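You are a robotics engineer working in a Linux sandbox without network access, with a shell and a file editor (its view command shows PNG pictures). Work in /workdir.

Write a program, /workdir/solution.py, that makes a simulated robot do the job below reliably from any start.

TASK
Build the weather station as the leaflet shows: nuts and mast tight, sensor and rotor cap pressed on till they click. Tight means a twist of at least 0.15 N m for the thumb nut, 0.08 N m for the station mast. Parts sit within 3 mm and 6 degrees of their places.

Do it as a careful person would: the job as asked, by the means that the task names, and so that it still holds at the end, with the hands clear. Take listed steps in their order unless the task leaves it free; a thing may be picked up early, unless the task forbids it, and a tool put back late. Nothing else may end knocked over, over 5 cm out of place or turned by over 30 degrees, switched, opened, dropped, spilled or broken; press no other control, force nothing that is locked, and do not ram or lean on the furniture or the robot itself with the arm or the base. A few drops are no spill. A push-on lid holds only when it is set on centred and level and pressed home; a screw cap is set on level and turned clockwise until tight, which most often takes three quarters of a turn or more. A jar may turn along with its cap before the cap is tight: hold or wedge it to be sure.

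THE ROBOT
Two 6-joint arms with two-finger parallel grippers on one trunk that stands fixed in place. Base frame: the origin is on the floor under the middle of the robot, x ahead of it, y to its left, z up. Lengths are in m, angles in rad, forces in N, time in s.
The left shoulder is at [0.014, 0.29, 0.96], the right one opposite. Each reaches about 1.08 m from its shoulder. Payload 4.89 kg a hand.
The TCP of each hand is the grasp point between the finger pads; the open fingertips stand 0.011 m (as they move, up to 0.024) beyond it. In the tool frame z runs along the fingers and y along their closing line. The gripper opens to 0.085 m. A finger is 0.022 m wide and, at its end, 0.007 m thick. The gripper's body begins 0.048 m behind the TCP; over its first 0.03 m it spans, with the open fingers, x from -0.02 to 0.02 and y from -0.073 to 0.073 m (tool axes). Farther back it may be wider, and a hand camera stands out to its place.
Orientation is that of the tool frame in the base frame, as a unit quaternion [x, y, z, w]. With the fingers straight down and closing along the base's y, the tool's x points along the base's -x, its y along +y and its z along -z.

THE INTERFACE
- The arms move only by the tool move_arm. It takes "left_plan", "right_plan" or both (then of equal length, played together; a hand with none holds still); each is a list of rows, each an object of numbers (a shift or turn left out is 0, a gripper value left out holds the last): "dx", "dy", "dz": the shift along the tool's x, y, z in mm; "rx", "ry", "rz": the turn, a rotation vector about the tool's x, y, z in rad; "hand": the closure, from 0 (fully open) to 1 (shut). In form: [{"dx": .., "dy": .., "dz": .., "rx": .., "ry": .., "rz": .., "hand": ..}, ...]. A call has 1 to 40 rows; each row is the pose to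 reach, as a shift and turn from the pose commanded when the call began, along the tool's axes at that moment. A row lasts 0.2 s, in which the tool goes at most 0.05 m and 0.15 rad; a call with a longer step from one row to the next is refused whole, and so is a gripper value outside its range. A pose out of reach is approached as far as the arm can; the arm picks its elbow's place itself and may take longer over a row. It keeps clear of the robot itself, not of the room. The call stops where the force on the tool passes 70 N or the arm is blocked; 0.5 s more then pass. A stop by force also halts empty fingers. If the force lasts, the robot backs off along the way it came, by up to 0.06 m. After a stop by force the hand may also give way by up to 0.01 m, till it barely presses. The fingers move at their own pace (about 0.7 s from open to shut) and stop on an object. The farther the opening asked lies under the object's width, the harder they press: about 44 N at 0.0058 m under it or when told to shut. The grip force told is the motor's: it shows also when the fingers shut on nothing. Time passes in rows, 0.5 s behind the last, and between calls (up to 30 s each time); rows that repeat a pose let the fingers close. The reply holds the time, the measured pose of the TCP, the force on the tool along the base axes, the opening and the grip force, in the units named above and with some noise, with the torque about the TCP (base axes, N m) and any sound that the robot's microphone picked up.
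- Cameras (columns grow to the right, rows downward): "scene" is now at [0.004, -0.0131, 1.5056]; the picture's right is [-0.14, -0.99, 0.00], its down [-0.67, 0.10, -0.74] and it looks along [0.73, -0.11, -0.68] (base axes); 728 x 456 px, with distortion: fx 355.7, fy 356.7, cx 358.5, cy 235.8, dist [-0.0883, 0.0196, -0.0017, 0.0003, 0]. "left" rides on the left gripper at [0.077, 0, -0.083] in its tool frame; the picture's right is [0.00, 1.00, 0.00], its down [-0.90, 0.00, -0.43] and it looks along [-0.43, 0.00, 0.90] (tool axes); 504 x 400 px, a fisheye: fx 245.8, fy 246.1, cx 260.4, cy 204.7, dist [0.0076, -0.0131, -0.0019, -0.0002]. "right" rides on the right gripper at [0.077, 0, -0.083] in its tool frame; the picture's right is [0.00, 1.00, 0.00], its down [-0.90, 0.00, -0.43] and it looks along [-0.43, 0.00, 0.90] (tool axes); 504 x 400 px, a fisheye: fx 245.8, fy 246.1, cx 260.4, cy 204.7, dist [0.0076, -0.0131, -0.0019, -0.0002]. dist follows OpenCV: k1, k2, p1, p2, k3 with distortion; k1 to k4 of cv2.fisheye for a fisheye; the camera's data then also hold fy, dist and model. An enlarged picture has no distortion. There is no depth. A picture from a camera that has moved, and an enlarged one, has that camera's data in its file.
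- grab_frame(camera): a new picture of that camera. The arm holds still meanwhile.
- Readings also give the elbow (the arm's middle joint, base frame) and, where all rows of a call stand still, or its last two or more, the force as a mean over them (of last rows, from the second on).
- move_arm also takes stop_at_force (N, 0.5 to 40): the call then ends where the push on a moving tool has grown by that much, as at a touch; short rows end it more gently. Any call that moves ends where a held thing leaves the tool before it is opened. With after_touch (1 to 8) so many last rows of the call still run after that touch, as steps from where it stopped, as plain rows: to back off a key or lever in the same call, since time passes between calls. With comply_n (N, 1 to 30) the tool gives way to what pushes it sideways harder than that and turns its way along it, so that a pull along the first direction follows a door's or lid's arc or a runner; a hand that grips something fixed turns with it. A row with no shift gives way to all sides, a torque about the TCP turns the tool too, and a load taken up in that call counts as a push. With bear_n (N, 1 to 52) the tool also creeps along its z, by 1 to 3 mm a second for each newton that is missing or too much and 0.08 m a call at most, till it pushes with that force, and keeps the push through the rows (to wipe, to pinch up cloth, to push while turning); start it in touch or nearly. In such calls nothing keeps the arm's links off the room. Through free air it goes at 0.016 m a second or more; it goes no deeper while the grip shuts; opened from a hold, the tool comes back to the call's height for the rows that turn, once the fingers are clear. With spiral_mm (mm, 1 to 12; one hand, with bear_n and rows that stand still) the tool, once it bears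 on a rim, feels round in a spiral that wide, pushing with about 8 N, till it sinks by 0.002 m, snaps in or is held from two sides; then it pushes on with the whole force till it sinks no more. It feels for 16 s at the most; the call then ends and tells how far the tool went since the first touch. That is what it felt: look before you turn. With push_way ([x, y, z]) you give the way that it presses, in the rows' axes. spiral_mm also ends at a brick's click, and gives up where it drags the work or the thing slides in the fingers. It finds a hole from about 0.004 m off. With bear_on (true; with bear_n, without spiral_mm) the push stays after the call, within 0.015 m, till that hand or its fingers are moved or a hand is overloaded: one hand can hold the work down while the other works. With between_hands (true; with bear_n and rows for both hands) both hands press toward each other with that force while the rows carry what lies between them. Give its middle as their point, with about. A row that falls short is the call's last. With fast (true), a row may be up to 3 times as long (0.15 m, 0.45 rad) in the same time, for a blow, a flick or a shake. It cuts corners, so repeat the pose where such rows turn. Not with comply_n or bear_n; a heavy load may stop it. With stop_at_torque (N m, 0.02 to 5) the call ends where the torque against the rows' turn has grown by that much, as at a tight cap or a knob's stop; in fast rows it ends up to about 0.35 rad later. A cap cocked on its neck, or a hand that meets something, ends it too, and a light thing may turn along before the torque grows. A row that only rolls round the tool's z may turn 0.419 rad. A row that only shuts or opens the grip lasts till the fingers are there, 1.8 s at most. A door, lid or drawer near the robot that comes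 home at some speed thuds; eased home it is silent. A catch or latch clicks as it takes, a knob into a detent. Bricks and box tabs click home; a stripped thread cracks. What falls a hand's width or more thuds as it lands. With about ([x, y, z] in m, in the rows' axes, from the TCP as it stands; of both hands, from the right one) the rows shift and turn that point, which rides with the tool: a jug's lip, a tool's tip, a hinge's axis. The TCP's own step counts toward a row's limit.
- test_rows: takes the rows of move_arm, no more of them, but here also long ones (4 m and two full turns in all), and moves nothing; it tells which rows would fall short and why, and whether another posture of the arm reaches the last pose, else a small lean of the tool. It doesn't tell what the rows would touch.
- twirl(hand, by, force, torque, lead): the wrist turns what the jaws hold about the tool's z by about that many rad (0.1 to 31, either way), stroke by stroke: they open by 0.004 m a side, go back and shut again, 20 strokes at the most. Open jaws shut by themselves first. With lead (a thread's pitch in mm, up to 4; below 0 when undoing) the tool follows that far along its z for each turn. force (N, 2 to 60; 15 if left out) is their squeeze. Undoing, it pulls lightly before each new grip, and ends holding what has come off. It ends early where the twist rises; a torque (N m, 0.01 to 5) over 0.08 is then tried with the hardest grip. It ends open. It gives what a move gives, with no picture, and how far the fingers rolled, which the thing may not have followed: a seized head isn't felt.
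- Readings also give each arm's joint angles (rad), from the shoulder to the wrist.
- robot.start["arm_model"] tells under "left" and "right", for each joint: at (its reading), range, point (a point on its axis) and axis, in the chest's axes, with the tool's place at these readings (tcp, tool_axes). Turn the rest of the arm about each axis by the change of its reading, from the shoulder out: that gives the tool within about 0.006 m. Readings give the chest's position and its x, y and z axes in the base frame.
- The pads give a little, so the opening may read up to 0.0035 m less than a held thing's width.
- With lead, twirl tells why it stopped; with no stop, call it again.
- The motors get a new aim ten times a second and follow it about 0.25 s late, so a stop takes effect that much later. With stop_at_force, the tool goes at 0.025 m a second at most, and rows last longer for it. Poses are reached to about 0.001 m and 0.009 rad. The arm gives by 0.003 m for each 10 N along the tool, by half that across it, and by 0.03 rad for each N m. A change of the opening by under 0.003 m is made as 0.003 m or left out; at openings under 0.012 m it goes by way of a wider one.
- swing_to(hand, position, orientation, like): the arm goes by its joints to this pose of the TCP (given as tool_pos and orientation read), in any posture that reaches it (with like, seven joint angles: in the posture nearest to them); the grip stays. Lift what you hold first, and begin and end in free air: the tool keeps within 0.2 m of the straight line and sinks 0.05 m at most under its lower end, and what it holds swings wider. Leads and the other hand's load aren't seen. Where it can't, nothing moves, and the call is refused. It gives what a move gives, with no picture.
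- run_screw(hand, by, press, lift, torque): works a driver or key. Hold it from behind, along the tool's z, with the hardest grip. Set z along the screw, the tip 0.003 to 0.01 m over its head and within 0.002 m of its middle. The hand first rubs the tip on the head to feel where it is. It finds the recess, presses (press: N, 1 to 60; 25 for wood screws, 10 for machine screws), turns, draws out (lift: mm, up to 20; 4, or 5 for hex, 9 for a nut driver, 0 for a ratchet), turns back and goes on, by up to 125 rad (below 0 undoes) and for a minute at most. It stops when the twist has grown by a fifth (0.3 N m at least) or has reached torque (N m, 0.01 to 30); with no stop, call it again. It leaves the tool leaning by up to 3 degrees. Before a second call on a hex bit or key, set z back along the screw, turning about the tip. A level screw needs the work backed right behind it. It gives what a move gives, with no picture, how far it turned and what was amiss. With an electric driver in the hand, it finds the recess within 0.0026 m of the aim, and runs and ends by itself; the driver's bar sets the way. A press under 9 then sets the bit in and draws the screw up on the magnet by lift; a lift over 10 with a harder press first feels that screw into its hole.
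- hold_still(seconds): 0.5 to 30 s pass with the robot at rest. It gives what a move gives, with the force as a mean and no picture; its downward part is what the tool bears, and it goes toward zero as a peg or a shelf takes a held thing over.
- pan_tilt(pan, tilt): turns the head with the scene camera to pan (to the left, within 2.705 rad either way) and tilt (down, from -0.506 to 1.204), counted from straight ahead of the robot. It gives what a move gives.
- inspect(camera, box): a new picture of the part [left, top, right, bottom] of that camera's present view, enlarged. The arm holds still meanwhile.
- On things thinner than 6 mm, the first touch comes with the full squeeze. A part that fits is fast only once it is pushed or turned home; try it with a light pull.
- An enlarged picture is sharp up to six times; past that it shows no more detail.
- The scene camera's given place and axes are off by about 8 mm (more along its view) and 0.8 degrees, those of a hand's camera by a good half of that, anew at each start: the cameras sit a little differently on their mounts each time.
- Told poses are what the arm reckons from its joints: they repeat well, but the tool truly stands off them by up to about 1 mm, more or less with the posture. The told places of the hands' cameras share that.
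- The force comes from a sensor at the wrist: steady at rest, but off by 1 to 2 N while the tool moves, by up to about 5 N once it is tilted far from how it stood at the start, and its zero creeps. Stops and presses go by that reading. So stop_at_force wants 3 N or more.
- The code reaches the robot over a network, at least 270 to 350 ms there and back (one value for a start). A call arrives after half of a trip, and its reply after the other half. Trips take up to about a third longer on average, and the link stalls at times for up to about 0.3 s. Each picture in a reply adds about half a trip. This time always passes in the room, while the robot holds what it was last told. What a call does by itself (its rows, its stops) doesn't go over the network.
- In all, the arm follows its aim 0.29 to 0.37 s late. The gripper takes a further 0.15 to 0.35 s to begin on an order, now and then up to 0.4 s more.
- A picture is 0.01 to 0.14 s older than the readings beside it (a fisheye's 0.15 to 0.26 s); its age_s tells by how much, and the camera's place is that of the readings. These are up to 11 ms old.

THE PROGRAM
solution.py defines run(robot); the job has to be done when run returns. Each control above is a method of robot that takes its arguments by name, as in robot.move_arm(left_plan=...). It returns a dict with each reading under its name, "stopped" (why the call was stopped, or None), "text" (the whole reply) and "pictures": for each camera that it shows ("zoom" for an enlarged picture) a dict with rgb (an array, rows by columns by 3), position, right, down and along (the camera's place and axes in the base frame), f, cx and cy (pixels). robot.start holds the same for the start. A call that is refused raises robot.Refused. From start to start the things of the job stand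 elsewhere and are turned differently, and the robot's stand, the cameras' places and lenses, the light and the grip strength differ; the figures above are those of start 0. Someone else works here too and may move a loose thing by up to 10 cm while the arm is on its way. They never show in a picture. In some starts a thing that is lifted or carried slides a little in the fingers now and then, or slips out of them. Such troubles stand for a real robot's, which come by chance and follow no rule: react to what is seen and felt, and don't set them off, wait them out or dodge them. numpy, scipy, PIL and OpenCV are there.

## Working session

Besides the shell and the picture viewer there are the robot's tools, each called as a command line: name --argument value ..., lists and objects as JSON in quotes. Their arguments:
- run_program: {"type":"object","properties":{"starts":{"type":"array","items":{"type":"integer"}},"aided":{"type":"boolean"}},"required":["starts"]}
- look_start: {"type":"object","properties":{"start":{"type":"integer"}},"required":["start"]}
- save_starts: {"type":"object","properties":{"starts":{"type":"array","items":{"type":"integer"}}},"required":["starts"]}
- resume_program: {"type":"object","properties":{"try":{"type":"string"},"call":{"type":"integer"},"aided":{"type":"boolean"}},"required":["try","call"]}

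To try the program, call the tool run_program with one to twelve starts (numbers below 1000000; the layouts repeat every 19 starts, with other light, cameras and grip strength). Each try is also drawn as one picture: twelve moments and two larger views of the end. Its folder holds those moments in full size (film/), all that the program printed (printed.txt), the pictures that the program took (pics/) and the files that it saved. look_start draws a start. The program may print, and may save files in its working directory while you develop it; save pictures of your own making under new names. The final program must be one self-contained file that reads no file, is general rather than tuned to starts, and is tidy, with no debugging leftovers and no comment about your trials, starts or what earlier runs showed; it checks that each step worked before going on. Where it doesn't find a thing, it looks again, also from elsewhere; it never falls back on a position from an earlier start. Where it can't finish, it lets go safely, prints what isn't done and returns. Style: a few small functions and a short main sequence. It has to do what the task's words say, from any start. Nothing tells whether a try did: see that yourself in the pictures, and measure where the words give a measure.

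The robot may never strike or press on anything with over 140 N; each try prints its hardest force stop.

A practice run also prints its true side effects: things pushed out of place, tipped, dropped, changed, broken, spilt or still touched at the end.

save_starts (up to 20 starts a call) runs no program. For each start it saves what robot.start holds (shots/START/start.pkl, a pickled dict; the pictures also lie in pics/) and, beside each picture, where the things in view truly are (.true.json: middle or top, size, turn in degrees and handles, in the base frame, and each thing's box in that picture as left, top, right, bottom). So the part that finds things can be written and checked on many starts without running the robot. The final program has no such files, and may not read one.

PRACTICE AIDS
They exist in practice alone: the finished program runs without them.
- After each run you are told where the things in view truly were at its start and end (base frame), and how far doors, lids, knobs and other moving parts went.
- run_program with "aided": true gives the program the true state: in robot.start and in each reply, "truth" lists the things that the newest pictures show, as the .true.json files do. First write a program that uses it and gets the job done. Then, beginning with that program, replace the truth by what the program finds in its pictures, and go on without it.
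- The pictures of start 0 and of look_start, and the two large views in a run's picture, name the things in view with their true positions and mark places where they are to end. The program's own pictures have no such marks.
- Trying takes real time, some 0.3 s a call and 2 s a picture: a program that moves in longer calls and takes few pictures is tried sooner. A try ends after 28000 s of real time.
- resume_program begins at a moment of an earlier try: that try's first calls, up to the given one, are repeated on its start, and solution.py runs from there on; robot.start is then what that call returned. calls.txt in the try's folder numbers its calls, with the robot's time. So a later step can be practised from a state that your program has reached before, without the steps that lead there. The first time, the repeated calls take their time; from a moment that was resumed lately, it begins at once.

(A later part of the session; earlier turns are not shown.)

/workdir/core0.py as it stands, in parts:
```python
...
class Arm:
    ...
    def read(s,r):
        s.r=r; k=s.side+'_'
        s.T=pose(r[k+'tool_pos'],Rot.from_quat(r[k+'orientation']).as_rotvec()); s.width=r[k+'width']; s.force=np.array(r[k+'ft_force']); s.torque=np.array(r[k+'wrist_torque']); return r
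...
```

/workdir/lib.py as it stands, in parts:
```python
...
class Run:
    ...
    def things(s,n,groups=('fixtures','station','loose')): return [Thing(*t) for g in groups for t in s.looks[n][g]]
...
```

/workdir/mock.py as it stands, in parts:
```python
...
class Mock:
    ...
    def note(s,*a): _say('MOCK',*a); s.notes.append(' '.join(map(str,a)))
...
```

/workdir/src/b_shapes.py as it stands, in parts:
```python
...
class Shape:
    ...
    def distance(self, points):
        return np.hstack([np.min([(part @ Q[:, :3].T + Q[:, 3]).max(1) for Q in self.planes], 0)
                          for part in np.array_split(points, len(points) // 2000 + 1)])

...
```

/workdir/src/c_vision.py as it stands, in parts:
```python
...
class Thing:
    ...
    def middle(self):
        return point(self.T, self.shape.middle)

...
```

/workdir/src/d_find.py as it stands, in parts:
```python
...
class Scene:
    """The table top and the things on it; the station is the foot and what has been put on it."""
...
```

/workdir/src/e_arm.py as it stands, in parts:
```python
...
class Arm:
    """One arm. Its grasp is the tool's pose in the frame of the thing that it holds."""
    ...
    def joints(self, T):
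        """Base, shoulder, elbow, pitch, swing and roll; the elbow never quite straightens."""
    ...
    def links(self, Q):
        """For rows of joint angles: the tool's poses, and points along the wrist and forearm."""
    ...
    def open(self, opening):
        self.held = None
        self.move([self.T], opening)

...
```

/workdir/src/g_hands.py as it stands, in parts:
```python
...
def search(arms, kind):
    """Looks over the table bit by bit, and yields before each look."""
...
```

View /workdir/tmp/a.png

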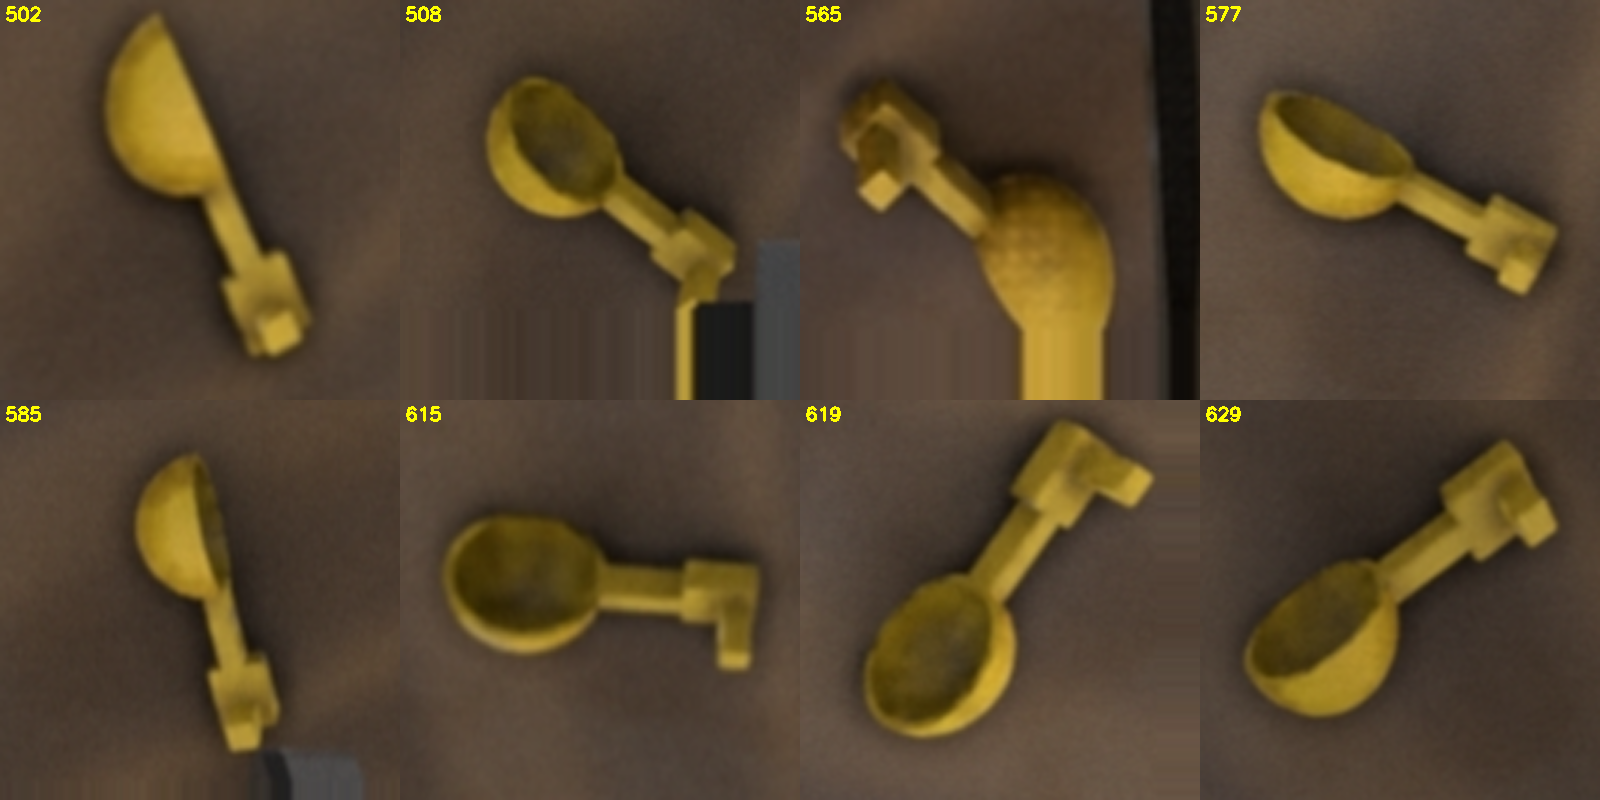

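```bash
cd /workdir && for s in 144 146; do R=$(ls -d runs/*_start$s); echo == $s; L=$(grep -n "not on its seat" $R/log.txt | head -1 | cut -d: -f1); sed -n $((L-26)),$((L+14))p $R/log.txt | cut -c1-5,13-210 | sed 's/   */ /g'; done; R=$(ls -d runs/*_start154); L=$(grep -n "not yet tight" $R/log.txt | head -1 | cut -d: -f1); sed -n $((L-16)),$((L+16))p $R/log.txt | cut -c1-5,13-400 | sed 's/   */ /g'
```

```text
== 144
 629 93.3 [move_arm right {'stop_at_force': 5.0}] z=33.4 w=42.5 F=[0.1, 0.3, 0.3] 
 629 93.3 = touch right [868.9,-673.3,33.3 lean0.25] -> 0.24
 631 93.3 > hand_over right left [764.4,-227.1,75.5 lean2.36] [3.5,0.0,-714.1 lean0.00] 11.00
 632 93.3 > check_grasp right (0.30 0.30 0.50 0.02 0.05 0.02) (2 0.50 3 0.10 0.20 0.10)
 633 93.5 settle cup(765.4,-226.6,73.4 up0.72) (v633) moved [-0.6, -0.2, -0.4] turn [1.4, 1.9, 0.4] share 0.76
 633 93.5 < check_grasp -> v633
 636 93.7 settle cup(766.2,-228.6,73.8 up0.74) (v636) moved [0.4, -1.3, 0.3] turn [1.9, 0.8, -3.3] share 0.58
 638 93.7 [move_arm left {'stop_at_force': 5.0}] z=93.8 w=19.9 F=[0.7, -0.2, -0.5] the left forearm leant on something, up to 6 N
 638 93.7 = touch left [755.7,-215.1,93.5 lean0.74] -> 0.90
 643 93.8 > check_grasp left (1.50 0.50 1.50 0.00 0.06 0.00)
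 644 93.9 settle cup(765.5,-230.2,73.9 up0.74) (v644) moved [-0.7, -1.5, 0.1] turn [0.4, -0.2, -0.3] share 0.77
 644 93.9 < check_grasp -> v644
 644 93.9 < bring -> left
 646 94.1 > check_grasp left
 647 94.3 settle cup(751.2,27.6,235.0 up1.00) (v647) moved [-0.2, 0.2, 0.7] turn [0.6, -0.5, 0.3] share 0.71
 647 94.3 < check_grasp -> v647
 647 94.4 settle hub(744.7,15.6,194.8 up1.00) (v647) moved [-0.0, -0.2, 0.2] turn [-0.0, 0.0, 1.1] share 0.79
 647 94.4 > lower left cup#19 [752.4,28.7,237.0 lean0.01]
 649 94.4 [move_arm left {'stop_at_force': 5.0}] z=249.5 w=12.0 F=[0.8, -0.3, 0.6] stopped in row 10 (left hand): force
 649 94.4 = touch left [752.5,29.0,234.0 lean0.01] -> 15.52
 650 94.5 [move_arm left {'bear_n': 9, 'spiral_mm': 3.5}] z=236.1 w=12.0 F=[1.0, -0.2, 2.2] the left tool went since the first touch: [-0.0014, 0.0002, -0.0133] | stopped in row 3 (left hand): it 
 651 94.5 [move_arm left {'stop_at_force': 5.0}] z=236.1 w=12.0 F=[1.0, 0.1, 3.3] 
 651 94.5 = touch left [751.0,29.3,234.0 lean0.01] -> 2.12
 651 94.5 < lower -> True
 654 94.6 settle cup(748.8,27.3,208.9 up1.00) (v654) moved [-2.6, 0.2, -1.8] turn [0.0, -0.0, 0.9] share 0.29
 654 94.7 = is_seated cup#19 (v654) -> None
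 654 94.7 ! mount Mishap('the cup is not on its seat')
 656 94.8 > survey_round [766.8, 49.7, 953.3]
 658 95.6 discover +cup(789.8,111.4,18.6 up0.00 c0.66) +collar(786.6,97.5,8.9 up0.00 c0.83) +collar(781.8,89.2,8.9 up-0.00 c0.74)
 658 95.6 > mount cup#19 18:15:40
 658 95.6 > look_over cup#19
 660 95.9 settle hub(744.3,15.4,195.0 up1.00) (v660) moved [-0.0, 0.0, 0.2] turn [0.0, 0.0, 0.0] share 0.70
 662 96.2 settle cup(730.5,14.9,210.2 up1.00) (v660 v662) moved [-0.4, 3.7, -0.6] turn [0.1, -0.1, -6.8] share 0.51
 662 96.2 = is_seated cup#19 (v660 v662) -> True
 662 96.2 < look_over -> True
 662 96.2 > mount cap#20 18:15:47
 662 96.2 > look_over cap#20
 664 96.6 settle hub(744.2,15.3,195.1 up1.00) (v664) moved [-0.0, -0.0, 0.2] turn [0.0, 0.0, 0.0] share 0.88
 664 96.6 < look_over -> False
 664 96.6 > bring cap#20
 664 96.6 > find cap
== 146
 570 92.4 [move_arm left {'stop_at_force': 5.0}] z=35.2 w=42.2 F=[-0.3, 0.4, 0.5] 
 570 92.4 = touch left [691.9,-288.0,35.1 lean0.39] -> 0.48
 572 92.4 > hand_over left right [879.1,9.9,84.0 lean2.43] [3.5,0.0,-714.1 lean0.00] 11.00
 573 92.4 > check_grasp left (0.30 0.30 0.50 0.02 0.05 0.02) (2 0.50 3 0.10 0.20 0.10)
 574 92.6 settle cup(879.9,9.7,82.6 up0.82) (v574) moved [0.0, -1.0, 0.6] turn [-10.3, 1.6, 0.4] share 0.66
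 574 92.6 < check_grasp -> v574
 577 92.8 settle cup(879.3,10.1,83.3 up0.82) (v577) moved [-0.6, 0.3, 0.9] turn [0.2, -1.1, -0.4] share 0.65
 579 92.8 [move_arm right {'stop_at_force': 5.0}] z=103.9 w=20.8 F=[-0.4, 0.0, 0.0] 
 579 92.8 = touch right [882.9,-5.4,104.1 lean0.61] -> 0.30
 583 92.8 > check_grasp right (1.50 0.50 1.50 0.00 0.06 0.00)
 584 92.9 settle cup(878.9,10.6,82.4 up0.82) (v584) moved [-0.3, 0.7, -0.7] turn [-0.1, -0.9, 0.5] share 0.71
 584 92.9 < check_grasp -> v584
 584 92.9 < bring -> right
 586 93.0 > check_grasp right
 587 93.1 settle cup(702.6,-12.9,236.1 up1.00) (v587) moved [0.3, 1.1, 0.2] turn [-0.2, -0.3, -1.0] share 0.73
 587 93.1 < check_grasp -> v587
 587 93.2 settle hub(716.1,-14.9,194.2 up1.00) (v587) moved [0.1, 0.7, 0.0] turn [-0.0, -0.0, -0.3] share 0.81
 587 93.2 > lower right cup#17 [698.9,-12.4,236.3 lean0.01]
 589 93.2 [move_arm right {'stop_at_force': 5.0}] z=249.0 w=11.9 F=[-0.3, 0.7, 1.3] stopped in row 9 (right hand): force
 589 93.2 = touch right [698.6,-11.7,233.3 lean0.01] -> 15.69
 590 93.2 [move_arm right {'bear_n': 9, 'spiral_mm': 3.5}] z=235.8 w=11.9 F=[0.2, 0.3, 1.5] the right tool went since the first touch: [0.0002, -0.0033, -0.0131] | stopped in row 3 (right hand): i
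 591 93.2 [move_arm right {'stop_at_force': 5.0}] z=235.8 w=11.9 F=[-0.3, 0.2, 1.1] stopped in row 3 (right hand): force
 591 93.2 = touch right [698.9,-14.7,233.3 lean0.02] -> 2.49
 591 93.2 < lower -> True
 594 93.4 settle cup(702.6,-13.8,209.8 up1.00) (v594) moved [-0.0, -0.4, -0.4] turn [-0.0, 0.0, -2.4] share 0.16
 594 93.5 = is_seated cup#17 (v594) -> None
 594 93.5 ! mount Mishap('the cup is not on its seat')
 596 93.5 > survey_round [676.0, -6.6, 953.4]
 598 93.8 discover +cup(675.2,-9.2,18.5 up-0.00 c0.72)
 598 93.8 > mount cup#17 18:08:51
 598 93.8 > look_over cup#17
 600 94.6 settle hub(715.9,-15.5,194.7 up1.00) (v600) moved [-0.0, -0.0, 0.4] turn [-0.0, 0.0, 0.0] share 0.75
 602 94.8 settle cup(702.1,-14.5,210.1 up1.00) (v600 v602) moved [-0.3, 0.2, -0.3] turn [0.1, -0.1, -0.7] share 0.62
 602 94.9 = is_seated cup#17 (v600 v602) -> True
 602 94.9 < look_over -> True
 602 94.9 > mount cup#18 18:08:57
 602 94.9 > look_over cup#18
 604 95.2 settle hub(715.9,-15.9,194.7 up1.00) (v604) moved [0.0, -0.0, 0.2] turn [0.0, 0.0, 0.0] share 0.89
 604 95.2 < look_over -> False
 604 95.2 > bring cup#18
 604 95.2 > find cup
 405 65.8 < check_grasp -> v405
 405 65.9 settle roof(714.9,-90.0,92.5 up1.00) (v405) moved [0.3, -0.8, -0.5] turn [0.0, 0.0, -0.0] share 0.79
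 405 65.9 > lower right mast#13 [714.5,-90.2,187.2 lean0.01]
 407 65.9 [move_arm right {'stop_at_force': 5.0}] z=191.8 w=6.0 F=[-0.9, -0.3, -1.3] stopped in row 13 (right hand): force
 407 65.9 = touch right [714.2,-90.3,188.2 lean0.00] -> 3.64
 407 65.9 < lower -> True
 410 66.0 settle mast(715.2,-90.1,110.3 up1.00) (v410) moved [0.2, -0.1, -0.7] turn [-0.0, -0.0, -0.0] share 0.73
 410 66.1 = is_seated mast#13 (v410) -> True
 410 66.1 > screw_mast mast(715.2,-90.1,111.0 up1.00)
 410 66.1 > twirl mast(715.2,-90.1,111.0 up1.00) 30
 412 66.1 [move_arm right {'stop_at_force': 5.0}] z=197.2 w=14.0 F=[-0.1, 0.4, -0.8] 
 412 66.1 = touch right [715.3,-90.0,197.4 lean0.00] -> 0.30
 413 66.2 [twirl right {'hand': 'right', 'by': 20, 'lead': 1, 'torque': 0.22}] z=193.7 w=12.7 F=[-0.4, -0.2, -1.9] fingers rolled: 18.151 | strokes: 7
 414 66.2 [twirl right {'hand': 'right', 'by': 20, 'lead': 1, 'torque': 0.22}] z=191.6 w=12.7 F=[-0.2, 0.2, -0.8] fingers rolled: 15.533 | strokes: 6
 419 66.3 [move_arm right {'stop_at_force': 5.0}] z=152.7 w=30.0 F=[-1.2, 0.5, 0.3] 
 419 66.3 = touch right [721.4,-88.4,153.6 lean0.55] -> 0.91
 457 66.4 ! screw_mast Mishap('the mast is not yet tight')
 459 66.5 > screw_mast mast(715.2,-90.1,105.2 up1.00)
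 459 66.5 > twirl mast(715.2,-90.1,105.2 up1.00) 30
 461 66.6 [move_arm right {'stop_at_force': 5.0}] z=192.0 w=15.5 F=[-0.5, 0.3, -1.0] 
 461 66.6 = touch right [715.3,-90.0,191.6 lean0.00] -> 0.77
 462 66.6 [twirl right {'hand': 'right', 'by': 20, 'lead': 1, 'torque': 0.22}] z=191.0 w=12.7 F=[-0.6, 0.2, -1.6] fingers rolled: 9.477 | strokes: 10
 463 66.6 [twirl right {'hand': 'right', 'by': 20, 'lead': 1, 'torque': 0.22}] z=190.7 w=12.7 F=[-0.5, 0.0, -0.9] fingers rolled: 2.042 | strokes: 4 | stopped: it turns too hard, or the strokes slip, at about 0.10 N m
 465 66.7 < twirl -> it turns too hard, or the strokes slip, at about 0.10 N m
 467 66.7 [move_arm right {'stop_at_force': 5.0}] z=152.7 w=30.0 F=[-1.6, 0.8, 0.3] 
 467 66.7 = touch right [720.8,-86.9,152.7 lean0.55] -> 0.46
 489 66.8 > mount vane#14 18:08:18
 489 66.8 > look_over vane#14
 491 66.9 settle mast(714.4,-90.0,106.8 up1.00) (v491) moved [-0.8, 0.1, -0.3] turn [-0.0, -0.0, 0.0] share 0.76
 491 66.9 < look_over -> False
 491 66.9 > bring vane#14
 491 66.9 > find vane
 491 66.9 > examine vane(931.3,-237.9,0.0 up1.00 c1.31)
```

```bash
cd /workdir && grep -l "leant" runs/*/log.txt; grep -h "leant" runs/02*/log.txt runs/01*/log.txt | cut -c1-220; cat runs/*/calls.txt | grep -c "" ; tail -3 runs/026_start144/calls.txt | cut -c1-300; cat runs/0[12]*/log.txt | grep -o "\] z=.*" | sed 's/^\] z=[^ ]* w=[^ ]* F=\[[^]]*\] *//; s/-\?[0-9]\+\(\.[0-9]*\)\?/N/g; s/left\|right/S/g' | tr '|' '\n' | sed 's/^ *//; s/ *$//' | sort | uniq -c | sort -rn | cut -c1-220 | head -50
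```

```text
runs/025_start115/log.txt
runs/026_start144/log.txt
 272 2153.7  35.8         [move_arm left {}] z=34.8 w=31.2 F=[-0.5, -0.6, 0.3] the left forearm leant on something, up to 5 N
 638 1904.6  93.7         [move_arm left {'stop_at_force': 5.0}] z=93.8 w=19.9 F=[0.7, -0.2, -0.5] the left forearm leant on something, up to 6 N
23498
687 2012.7 s move_arm
688 2014.5 s move_arm
689 2019.7 s move_arm
   1178 
    777 stopped in row N (S hand): force
    336 the S tool went since the first touch: [N, N, N]
    218 stopped in row N (S hand): it sank and bears again, or is held from two sides; the commanded pose is now the measured one
    206 strokes: N
    206 fingers rolled: N
     50 heard: snap
     46 stopped: the twist at the wrist rose to the torque asked for
     22 stopped in row N (S hand): the held thing S the tool; the commanded pose is now the measured one
     13 stopped: it turns too hard, or the strokes slip, at about N N m
     11 heard: thud
      5 stopped in row N (S hand): the torque grew by the amount asked; the commanded pose is now the measured one
      3 stopped: the jaws are shut, and hold nothing
      2 the S forearm leant on something, up to N N
      1 stopped: the grip shut on nothing
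      1 heard: thud, thud, thud, thud
      1 heard: thud, thud, thud
      1 heard: thud, thud
      1 S hand out of reach, approached as far as the arm can: row N (row N: the arm would meet the robot's body; short by N m and N rad)
```

```bash
cd /workdir && cat > tmp/v.py <<'E'
exec(open('lib.py').read())
for name,n in (('026_start144',638),('025_start115',272)):
    R=Run(name)
    for k in range(n-3,n+3):
        r=R.calls[k][2]; print(k,R.calls[k][0],[l for l in r['text'].split('\n') if 'leant' in l],r.get('left_elbow'),r.get('left_tool_pos'),r.get('left_joint angles'),r.get('right_elbow'),r.get('right_tool_pos'))
    print(R.calls[n][2].keys())
    class Rb: start=R.calls[0][2]
    sc=Scene(); L,Rr=Arm(Rb,'left',sc),Arm(Rb,'right',sc)
    L.note(R.calls[n][2]); Rr.note(R.calls[n][2])
    m=max(x for x in R.looks if x<=n); th=R.things(m)
    for a in L,Rr:
        P=a.links(a.joints(a.T[None]))[1][0]; print(a.name,a.joints(a.T).round(2),P.round())
        for p in P: print('  ',sorted([(round(float(t.distance(p[None])[0])),t.kind) for t in th])[:3])
E
python tmp/v.py; sed -n 1,400p runs/025_start115/log.txt | awk '$1>=262 && $1<=276' | cut -c1-200
```

```text
635 move_arm [] [0.367, 0.254, 1.202] [0.7414, -0.1893, 0.8627] [0.476, 0.963, 0.0, 1.225, 2.857, 1.168, 1.386] [0.3721, -0.4659, 1.2451] [0.7388, -0.263, 0.8384]
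636 inspect [] None None None None None
637 move_arm [] [0.3741, 0.2471, 1.188] [0.7478, -0.2002, 0.8513] [0.482, 1.004, 0.0, 1.157, 2.801, 1.161, 1.353] [0.3721, -0.4659, 1.2451] [0.7388, -0.2631, 0.8384]
638 move_arm ['the left forearm leant on something, up to 6 N'] [0.3841, 0.238, 1.1661] [0.7564, -0.2146, 0.8338] [0.494, 1.065, 0.0, 1.082, 2.793, 1.168, 1.363] [0.3721, -0.4659, 1.2451] [0.7388, -0.263, 0.8384]
639 move_arm [] [0.3832, 0.237, 1.166] [0.756, -0.2149, 0.8339] [0.496, 1.065, 0.0, 1.08, 2.784, 1.176, 1.361] [0.3721, -0.4659, 1.2451] [0.7383, -0.2636, 0.8384]
640 move_arm [] [0.3832, 0.237, 1.166] [0.7555, -0.2156, 0.8339] [0.497, 1.065, 0.0, 1.08, 2.784, 1.176, 1.361] [0.3721, -0.466, 1.244] [0.7383, -0.2627, 0.8384]
dict_keys(['stopped', 'text', 't', 'left_tool_pos', 'left_orientation', 'left_ft_force', 'left_wrist_torque', 'left_width', 'left_finger_force', 'left_joint angles', 'left_elbow', 'right_tool_pos', 'right_orientation', 'right_ft_force', 'right_wrist_torque', 'right_width', 'right_finger_force', 'right_joint angles', 'right_elbow', "left joints allow a turn about the tool's z of", 'the left forearm leant on something, up to 6 N', 'chest position', 'chest axes', 'head pan, tilt', 'pictures'])
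left [-0.49  0.51  1.08  0.64 -0.4   1.36] [[ 677.   88.  952.]
 [ 590.  135. 1016.]
 [ 614.  -30.  952.]
 [ 684.  -68. 1012.]]
   [(59, 'cup'), (74, 'hub'), (86, 'vane')]
   [(151, 'cup'), (176, 'hub'), (191, 'cup')]
   [(73, 'cup'), (98, 'vane'), (114, 'hub')]
   [(87, 'cup'), (98, 'cup'), (98, 'hub')]
right [-0.17  0.73  1.22 -0.55  0.59 -2.3 ] [[ 713. -531. 1062.]
 [ 611. -514. 1117.]
 [ 736. -399. 1062.]
 [ 820. -414. 1010.]]
   [(299, 'rotor_board'), (327, 'cap'), (465, 'leaflet')]
   [(370, 'rotor_board'), (385, 'cap'), (515, 'cup')]
   [(299, 'rotor_board'), (306, 'cap'), (366, 'cup')]
   [(246, 'rotor_board'), (277, 'cap'), (346, 'leaflet')]
269 inspect [] None None None None None
270 move_arm [] [0.373, 0.1659, 1.094] [0.666, -0.2767, 0.8007] [0.665, 1.25, 0.0, 0.48, 1.799, 1.4, 2.461] [-0.0141, -0.3529, 1.373] [0.4496, -0.5589, 1.1011]
271 move_arm [] [0.3761, 0.1649, 1.0852] [0.6673, -0.2771, 0.7758] [0.661, 1.272, 0.0, 0.504, 1.848, 1.393, 2.459] [-0.0141, -0.3529, 1.373] [0.4495, -0.5589, 1.1011]
272 move_arm ['the left forearm leant on something, up to 5 N'] [0.3761, 0.1649, 1.0852] [0.6669, -0.2769, 0.7748] [0.661, 1.272, 0.0, 0.506, 1.85, 1.393, 2.459] [-0.0141, -0.3529, 1.373] [0.4495, -0.5589, 1.1011]
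273 move_arm [] [0.374, 0.1671, 1.0951] [0.6669, -0.2769, 0.7999] [0.661, 1.248, 0.0, 0.489, 1.812, 1.393, 2.459] [-0.0141, -0.3529, 1.373] [0.4496, -0.559, 1.1011]
274 move_arm [] [0.3759, 0.308, 1.2211] [0.8113, -0.081, 0.9046] [0.319, 0.909, 0.0, 1.056, 2.344, 1.117, -0.325] [-0.0141, -0.3529, 1.373] [0.4496, -0.5589, 1.1011]
dict_keys(['stopped', 'text', 't', 'left_tool_pos', 'left_orientation', 'left_ft_force', 'left_mean force', 'left_wrist_torque', 'left_width', 'left_finger_force', 'left_joint angles', 'left_elbow', 'right_tool_pos', 'right_orientation', 'right_ft_force', 'right_mean force', 'right_wrist_torque', 'right_width', 'right_finger_force', 'right_joint angles', 'right_elbow', "left joints allow a turn about the tool's z of", 'the left forearm leant on something, up to 5 N', 'chest position', 'chest axes', 'head pan, tilt', 'pictures'])
 265 2132.3  35.0           settle cup(685.0,-241.8,7.0 up-0.02 c1.02) (v263 v265) moved [1.0, -0.3, 0.2] turn [-0.4, -1.2, -7.9] share 0.84
 265 2132.3  35.2           settle cup(677.0,-239.0,7.8 up-0.02 c0.82) (v263 v265) moved [0.7, 0.6, 6.8] turn [-17.5, 13.3, 14.2] share 0.58
 265 2132.3  35.2           locate +cup(685.0,-241.8,7.0 up-0.02 c1.34) -cup(684.2,-241.9,6.8 up-0.01 c1.00)
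 265 2132.3  35.2       < examine -> (cup(685.0,-241.8,7.0 up-0.02 c1.34) (v263 v265))
 265 2132.3  35.2     < find -> (cup(685.0,-241.8,7.0 up-0.02 c1.34) (v263 v265))
 265 2132.3  35.4     = best_pair (left:47 right:190) (left:2 right:2) -> None
 265 2132.3  35.5     = plan_handover  cup(685.0,-241.8,7.0 up-0.02 c1.34) left:47 right:2 -> (1576 25 [788.3,6.6,80.6 lean2.36])
 265 2132.3  35.5     > take left:47 1576 cup(685.0,-241.8,7.0 up-0.02 c1.34) (v263 v265)
 269 2146.8  35.8         settle cup(685.0,-242.9,8.1 up-0.02 c1.34) (v269) moved [0.0, -1.1, 1.1] turn [0.0, 0.0, 0.1] share 0.80
 271 2151.8  35.8         [move_arm left {'stop_at_force': 5.0}] z=35.8 w=41.0 F=[-0.4, -0.3, 0.1] 
 271 2151.8  35.8       = touch left [666.4,-277.1,35.1 lean0.19] -> 1.09
 272 2153.7  35.8         [move_arm left {}] z=34.8 w=31.2 F=[-0.5, -0.6, 0.3] the left forearm leant on something, up to 5 N
 273 2155.7  35.8     > hand_over left right [788.3,6.6,80.6 lean2.36] [3.5,0.0,-714.1 lean0.00] 11.00
 275 2165.5  36.1       > check_grasp left (0.30 0.30 0.50 0.02 0.05 0.02) (2 0.50 3 0.10 0.20 0.10)
 276 2165.5  36.3           settle cup(789.0,6.3,81.3 up0.72) (v276) moved [0.4, -0.3, -0.0] turn [-1.5, 0.2, -0.1] share 0.70
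 276 2165.5  36.3       < check_grasp -> v276Traceback (most recent call last):
  File "/workdir/tmp/v.py", line 8, in <module>
    sc=Scene(); L,Rr=Arm(Rb,'left',sc),Arm(Rb,'right',sc)
                     ~~~^^^^^^^^^^^^^^
  File "/workdir/src/e_arm.py", line 67, in __init__
    self.camera, self.lens = Camera(), robot.start['pictures'][name]
                                       ~~~~~~~~~~~~~~~~~~~~~~~^^^^^^
KeyError: 'left'
```

```bash
cd /workdir && cat > tmp/v.py <<'E'
exec(open('lib.py').read())
S=Run('026_start144').calls[0][2]
for name,n in (('026_start144',638),('025_start115',272)):
    R=Run(name)
    class Rb: start=S
    sc=Scene(); L,Rr=Arm(Rb,'left',sc),Arm(Rb,'right',sc)
    L.note(R.calls[n][2]); Rr.note(R.calls[n][2])
    m=max(x for x in R.looks if x<=n); th=R.things(m)
    print([(t.kind,t.middle.round()) for t in R.things(m,('station',))[-5:]])
    for a in L,:
        P=a.links(a.joints(a.T[None]))[1][0]; print(a.name,a.joints(a.T).round(2),P.round())
        for p in [*P,*[P[0]+(P[1]-P[0])*s for s in (.25,.5,.75,1.5)],(P[0]+P[2])/2]: print('  ',p.round(),sorted([(round(float(t.distance(p[None])[0])),t.kind) for t in th])[:3])
print(S['arm_model']['left'])
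E
python tmp/v.py
```

```text
[('vane', array([760.,  18., 913.])), ('collar', array([746.,  17., 925.])), ('hub', array([745.,  16., 943.])), ('cup', array([704.,  20., 954.])), ('cup', array([762., -22., 954.]))]
left [-0.49  0.51  1.08  0.64 -0.4   1.36] [[ 677.   88.  952.]
 [ 590.  135. 1016.]
 [ 614.  -30.  952.]
 [ 684.  -68. 1012.]]
   [677.  88. 952.] [(59, 'cup'), (74, 'hub'), (86, 'vane')]
   [ 590.  135. 1016.] [(151, 'cup'), (176, 'hub'), (191, 'cup')]
   [614. -30. 952.] [(73, 'cup'), (98, 'vane'), (114, 'hub')]
   [ 684.  -68. 1012.] [(87, 'cup'), (98, 'cup'), (98, 'hub')]
   [655. 100. 968.] [(77, 'cup'), (98, 'hub'), (110, 'vane')]
   [634. 112. 984.] [(100, 'cup'), (122, 'hub'), (134, 'vane')]
   [ 612.  123. 1000.] [(124, 'cup'), (147, 'hub'), (163, 'vane')]
   [ 547.  158. 1048.] [(207, 'cup'), (233, 'hub'), (240, 'cup')]
   [645.  29. 952.] [(30, 'cup'), (66, 'vane'), (76, 'hub')]
[('nut', array([ 687., -167.,  854.])), ('mast', array([ 691., -128.,  908.])), ('vane', array([ 693., -114.,  913.])), ('collar', array([ 690., -129.,  925.])), ('hub', array([ 692., -128.,  942.]))]
left [-0.66  0.3   0.51  0.07 -0.18  2.46] [[ 683.  -65. 1005.]
 [ 592.    6. 1029.]
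 [ 601. -171. 1005.]
 [ 679. -232. 1012.]]
   [ 683.  -65. 1005.] [(63, 'hub'), (68, 'mast'), (78, 'vane')]
   [ 592.    6. 1029.] [(150, 'vane'), (154, 'hub'), (169, 'mast')]
   [ 601. -171. 1005.] [(87, 'hub'), (99, 'mast'), (113, 'collar')]
   [ 679. -232. 1012.] [(100, 'hub'), (103, 'mast'), (113, 'vane')]
   [ 660.  -47. 1011.] [(82, 'hub'), (86, 'vane'), (91, 'mast')]
   [ 638.  -30. 1017.] [(105, 'hub'), (107, 'vane'), (117, 'mast')]
   [ 615.  -12. 1023.] [(129, 'vane'), (130, 'hub'), (143, 'mast')]
   [ 547.   41. 1041.] [(203, 'hub'), (203, 'vane'), (222, 'mast')]
   [ 642. -118. 1005.] [(54, 'hub'), (60, 'mast'), (79, 'collar')]
{'at': [0.23562, 0.18186, 0.0, 1.57725, 1.76016, 1.57062, 0.23544], 'range': [[-2.96706, 2.96706], [-1.65806, 1.95477], [0.0, 0.0], [0.03491, 2.86234], [-1.15192, 4.76475], [-2.96706, 2.96706], [-3.05433, 3.05433]], 'point': [[0.06, 0.42, 0.0], [0.0278, 0.2858, 0.0], [0.0278, 0.2858, 0.0], [0.1331, 0.3952, 0.418], [0.5075, 0.3053, 0.3446], [0.4779, 0.1818, 0.3446], [0.5752, 0.1584, 0.2447]], 'axis': [[0.0, 0.0, -1.0], [0.2335, 0.9724, 0.0], [0.0, 0.0, 0.0], [0.2335, 0.9724, 0.0], [-0.2335, -0.9724, 0.0], [0.9724, -0.2335, 0.0009], [-0.0008, 0.0004, 1.0]], 'slides': [False, False, False, False, False, False, False], 'tcp': [0.5753, 0.1584, 0.1026], 'tool_axes': [[-1.0, 0.0003, -0.0008], [0.0003, 1.0, -0.0004], [0.0008, -0.0004, -1.0]]}
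```

```bash
cd /workdir; grep -l "thud, thud" runs/*/log.txt; grep -h "left the tool" runs/*/log.txt | cut -c1-120 | sed 's/   */ /g'; for r in runs/0*; do if grep -q "Not finished" $r/printed.txt 2>/dev/null; then echo $r $(grep "Not finished" $r/printed.txt | cut -c1-70); fi; done; ls runs/026_start143/film
```

```text
runs/023_start123/log.txt
runs/026_start143/log.txt
 239 584.2 38.3 [move_arm right {}] z=176.2 w=0.0 F=[0.5, 0.3, 0.1] heard: thud | stopped in row 9 (right hand): t
 294 717.9 45.7 [move_arm left {}] z=179.6 w=0.0 F=[-1.0, -0.4, -0.1] heard: thud | stopped in row 11 (left hand):
 221 508.5 37.8 [move_arm left {}] z=180.9 w=0.0 F=[0.1, -0.6, 0.6] heard: thud | stopped in row 9 (left hand): th
 483 1680.4 72.9 [move_arm right {}] z=260.7 w=0.0 F=[1.2, -0.3, 0.2] stopped in row 6 (right hand): the held thing
 516 1752.7 78.5 [move_arm left {}] z=275.1 w=0.0 F=[-0.9, 0.4, 0.4] heard: thud | stopped in row 3 (left hand): th
 537 1804.9 82.3 [move_arm left {}] z=52.8 w=0.0 F=[0.3, -0.6, -2.3] stopped in row 5 (left hand): the held thi
 118 271.4 20.1 [move_arm left {}] z=151.3 w=0.0 F=[-1.9, 1.6, -2.2] heard: thud | stopped in row 15 (left hand): 
 525 1938.6 79.6 [move_arm right {}] z=275.1 w=0.0 F=[1.5, 0.5, -0.8] heard: thud | stopped in row 17 (right hand):
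 335 898.8 54.3 [move_arm right {}] z=173.6 w=27.4 F=[-0.1, 0.7, -0.2] stopped in row 5 (right hand): the held thi
 417 1236.0 64.6 [move_arm left {}] z=175.1 w=0.0 F=[0.0, 0.6, 0.6] stopped in row 5 (left hand): the held thing le
 512 1435.7 76.9 [move_arm left {}] z=44.3 w=0.0 F=[-0.3, 0.3, 0.3] stopped in row 3 (left hand): the held th
 589 1771.2 75.8 [move_arm right {}] z=88.0 w=0.0 F=[0.3, -0.6, 0.9] stopped in row 10 (right hand): the held t
 245 571.1 43.6 [move_arm left {}] z=184.9 w=0.0 F=[-0.1, -0.1, 0.4] heard: thud, thud | stopped in row 10 (left h
 266 622.3 46.5 [move_arm left {}] z=175.6 w=0.0 F=[0.8, -0.2, 0.4] heard: thud | stopped in row 13 (left hand): t
 497 1612.5 71.6 [move_arm right {}] z=259.5 w=0.0 F=[-0.9, 1.2, -1.5] heard: thud | stopped in row 6 (right hand):
 243 589.9 40.8 [move_arm left {}] z=60.2 w=0.0 F=[-0.6, -0.3, -0.8] stopped in row 5 (left hand): the held th
 343 824.1 53.0 [move_arm left {}] z=194.4 w=0.0 F=[-0.6, 0.9, 0.5] heard: thud | stopped in row 5 (left hand): th
 112 1674.8 15.3 [move_arm right {}] z=87.4 w=0.0 F=[1.6, 0.0, 0.4] stopped in row 19 (right hand): the held thing 
 213 547.4 39.7 [move_arm right {}] z=154.7 w=0.0 F=[-0.3, -0.5, 0.2] heard: thud | stopped in row 7 (right hand):
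 307 744.3 54.7 [move_arm left {}] z=87.6 w=0.0 F=[-0.5, -0.8, -0.2] stopped in row 4 (left hand): the held thing 
 317 751.2 61.2 [move_arm left {}] z=81.5 w=0.0 F=[0.2, 1.8, 0.1] stopped in row 6 (left hand): the held thing lef
 498 1598.6 74.6 [move_arm right {}] z=88.1 w=0.0 F=[-0.5, 0.4, -0.9] stopped in row 4 (right hand): the held t
runs/020_start76 Not finished: the louvre does not go on. Not yet put on: louvre, space
runs/020_start80 Not finished: the louvre does not go on. Not yet put on: louvre, space
runs/020_start91 Not finished: no spacer is to be found. Not yet put on: spacer, roof,
runs/021_start99 Not finished: the louvre sits badly in the fingers. Not yet put on: lo
runs/023_start115 Not finished: the nut is not tight: the jaws are shut, and hold nothin
runs/023_start123 Not finished: the spacer lies where it cannot be taken. Not yet put on
runs/026_start143 Not finished: no spacer is to be found. Not yet put on: spacer, roof,
runs/026_start151 Not finished: no cup is to be found. Not yet put on: cup, cap.
00_0s.png
01_41s.png
02_72s.png
03_121s.png
04_182s.png
05_257s.png
06_328s.png
07_458s.png
08_643s.png
09_842s.png
10_936s.png
11_1060s.png
```

View /workdir/runs/026_start143/film.png

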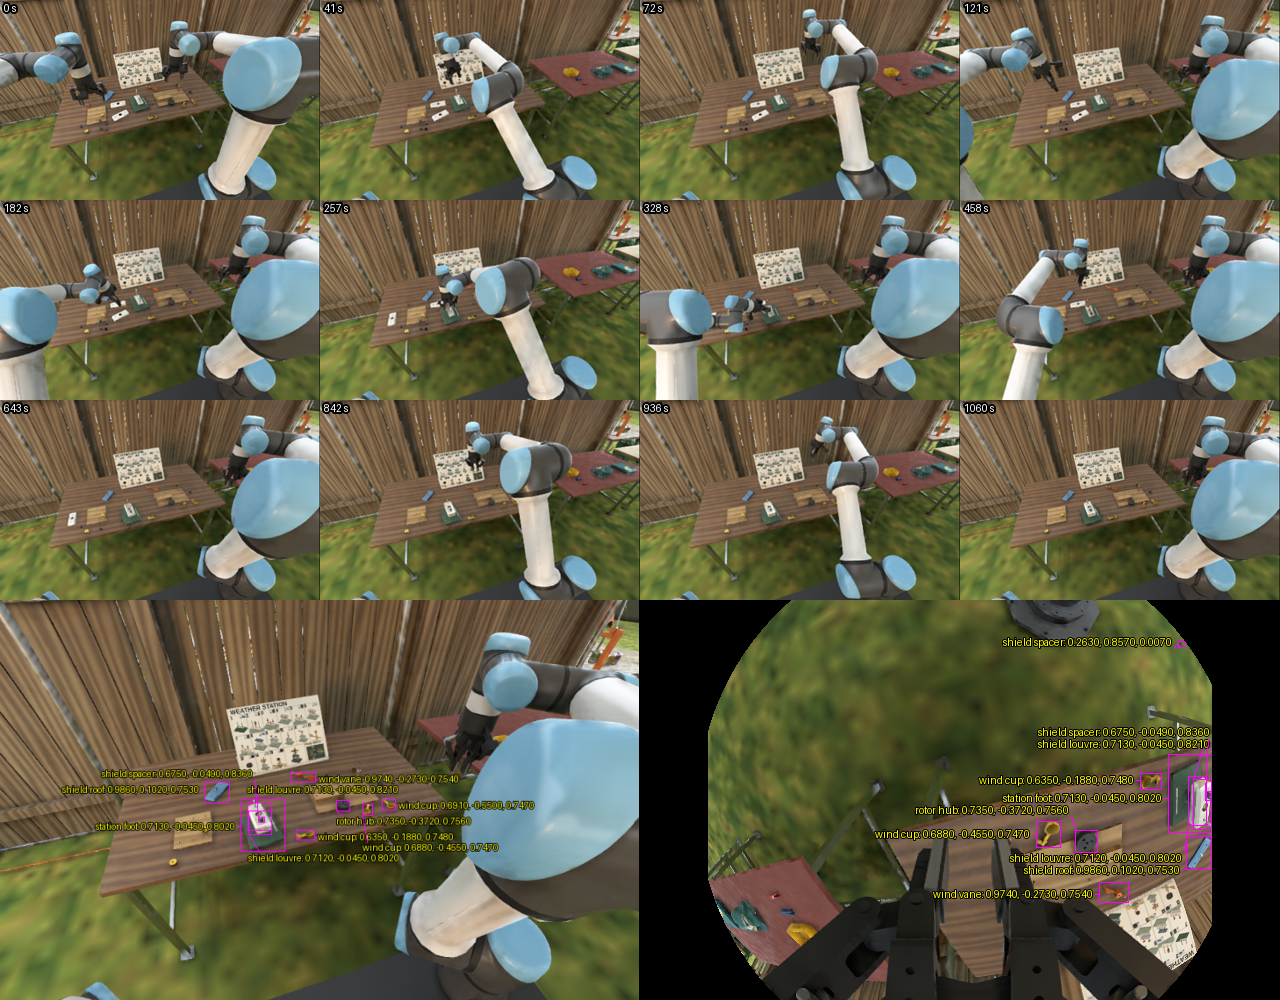

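```bash
cd /workdir && cat > tmp/v.py <<'E'
import glob,re
for f in sorted(glob.glob('runs/0*/log.txt')):
    L=open(f).read().split('\n')
    for i,l in enumerate(L):
        if '! mount' in l and 'slipped' in l or '! stand_foot' in l and 'slipped' in l:
            kind=re.search(r'the (\w+) slipped',l).group(1)
            at=next((x for x in L[i:i+12] if 'survey_round' in x),'')
            at=re.findall(r'\[.*\]',at)
            new=[]
            for x in L[i:]:
                if 'discover' in x: new+=[(x.split()[0],m) for m in re.findall(r'\+'+kind+r'\(([^)]*)\)',x)]
                if len(new)>1: break
            foot=next((re.search(r'foot\(([^ ]*)',x).group(1) for x in L[i::-1] if 'settle foot' in x),'')
            print(f[5:17],l.split()[0],kind,at,'foot',foot,'->',new[:2])
E
python tmp/v.py
```

```text
020_start91/ 239 spacer [] foot 682.2,-133.6,-3.7 -> [('241', '639.6,62.0,24.3 up1.00 c0.78'), ('267', '638.2,71.5,24.3 up1.00 c0.65')]
021_start0/l 294 spacer [] foot 699.4,-89.9,-0.4 -> [('300', '816.6,105.5,7.5 up0.00 c1.23')]
021_start100 221 spacer [] foot 744.7,-44.5,-0.4 -> [('326', '807.5,-220.9,7.4 up0.00 c1.13')]
021_start100 483 vane [] foot 745.8,-44.3,0.0 -> [('487', '778.7,-303.3,10.1 up-0.03 c0.76'), ('522', '672.7,89.0,11.5 up-0.02 c1.14')]
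021_start100 516 vane [] foot 745.8,-44.3,0.0 -> [('522', '672.7,89.0,11.5 up-0.02 c1.14'), ('543', '659.6,88.0,0.2 up1.00 c0.63')]
021_start100 537 vane [] foot 745.8,-44.3,0.0 -> [('543', '659.6,88.0,0.2 up1.00 c0.63')]
021_start97/ 118 sensor [] foot 715.3,-89.7,-1.1 -> [('124', '852.7,91.7,7.9 up-0.00 c1.13')]
021_start97/ 525 collar [] foot 715.1,-89.4,-1.2 -> [('529', '725.3,-157.2,8.9 up-0.00 c1.16')]
023_start115 335 roof ['[858.4, -34.6, 904.0]'] foot 691.0,-129.3,-0.8 -> [('339', '844.7,-83.6,0.1 up1.00 c1.33')]
023_start115 417 nut ['[889.5, 326.9, 894.9]'] foot 690.9,-129.2,-0.9 -> [('423', '837.8,323.4,-0.0 up1.00 c1.20'), ('518', '844.7,329.6,0.0 up1.00 c1.32')]
023_start115 512 nut ['[844.7, 329.5, 763.1]'] foot 690.8,-129.0,-0.2 -> [('518', '844.7,329.6,0.0 up1.00 c1.32'), ('619', '685.2,-167.2,124.8 up1.00 c0.63')]
023_start122 589 cup ['[860.8, -440.1, 809.0]'] foot 759.5,-28.0,-0.6 -> [('593', '916.2,-489.7,6.9 up0.01 c1.14')]
023_start123 245 spacer ['[704.2, 40.1, 904.7]'] foot 685.3,-59.1,-0.4 -> [('322', '954.2,10.4,7.4 up0.00 c1.01'), ('348', '699.1,-21.8,88.0 up1.00 c0.86')]
023_start123 266 spacer ['[692.8, -91.8, 896.3]'] foot 685.4,-59.1,-1.0 -> [('322', '954.2,10.4,7.4 up0.00 c1.01'), ('348', '699.1,-21.8,88.0 up1.00 c0.86')]
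023_start128 497 collar ['[733.9, -254.4, 981.0]'] foot 714.4,30.1,-0.4 -> [('503', '723.5,-363.9,8.9 up0.00 c0.98')]
023_start130 243 spacer ['[889.0, 102.8, 781.2]'] foot 745.0,-91.7,-0.6 -> [('249', '893.0,101.5,7.9 up1.00 c1.25')]
023_start130 343 roof ['[982.2, 6.9, 903.4]'] foot 744.8,-91.7,-0.8 -> [('350', '1004.8,27.0,0.1 up1.00 c1.35')]
026_start143 213 spacer ['[671.6, 7.3, 875.9]'] foot 713.8,-44.1,-0.3 -> []
026_start144 307 spacer ['[893.5, 75.5, 805.2]'] foot 743.9,15.1,-1.1 -> [('311', '933.9,183.6,7.5 up0.00 c1.20')]
026_start146 317 spacer ['[774.2, 135.7, 802.7]'] foot 714.9,-15.0,-0.8 -> [('323', '885.4,211.4,7.5 up0.00 c1.02')]
026_start151 498 cup ['[961.8, -364.7, 800.9]'] foot 701.1,-74.3,-0.8 -> []
```

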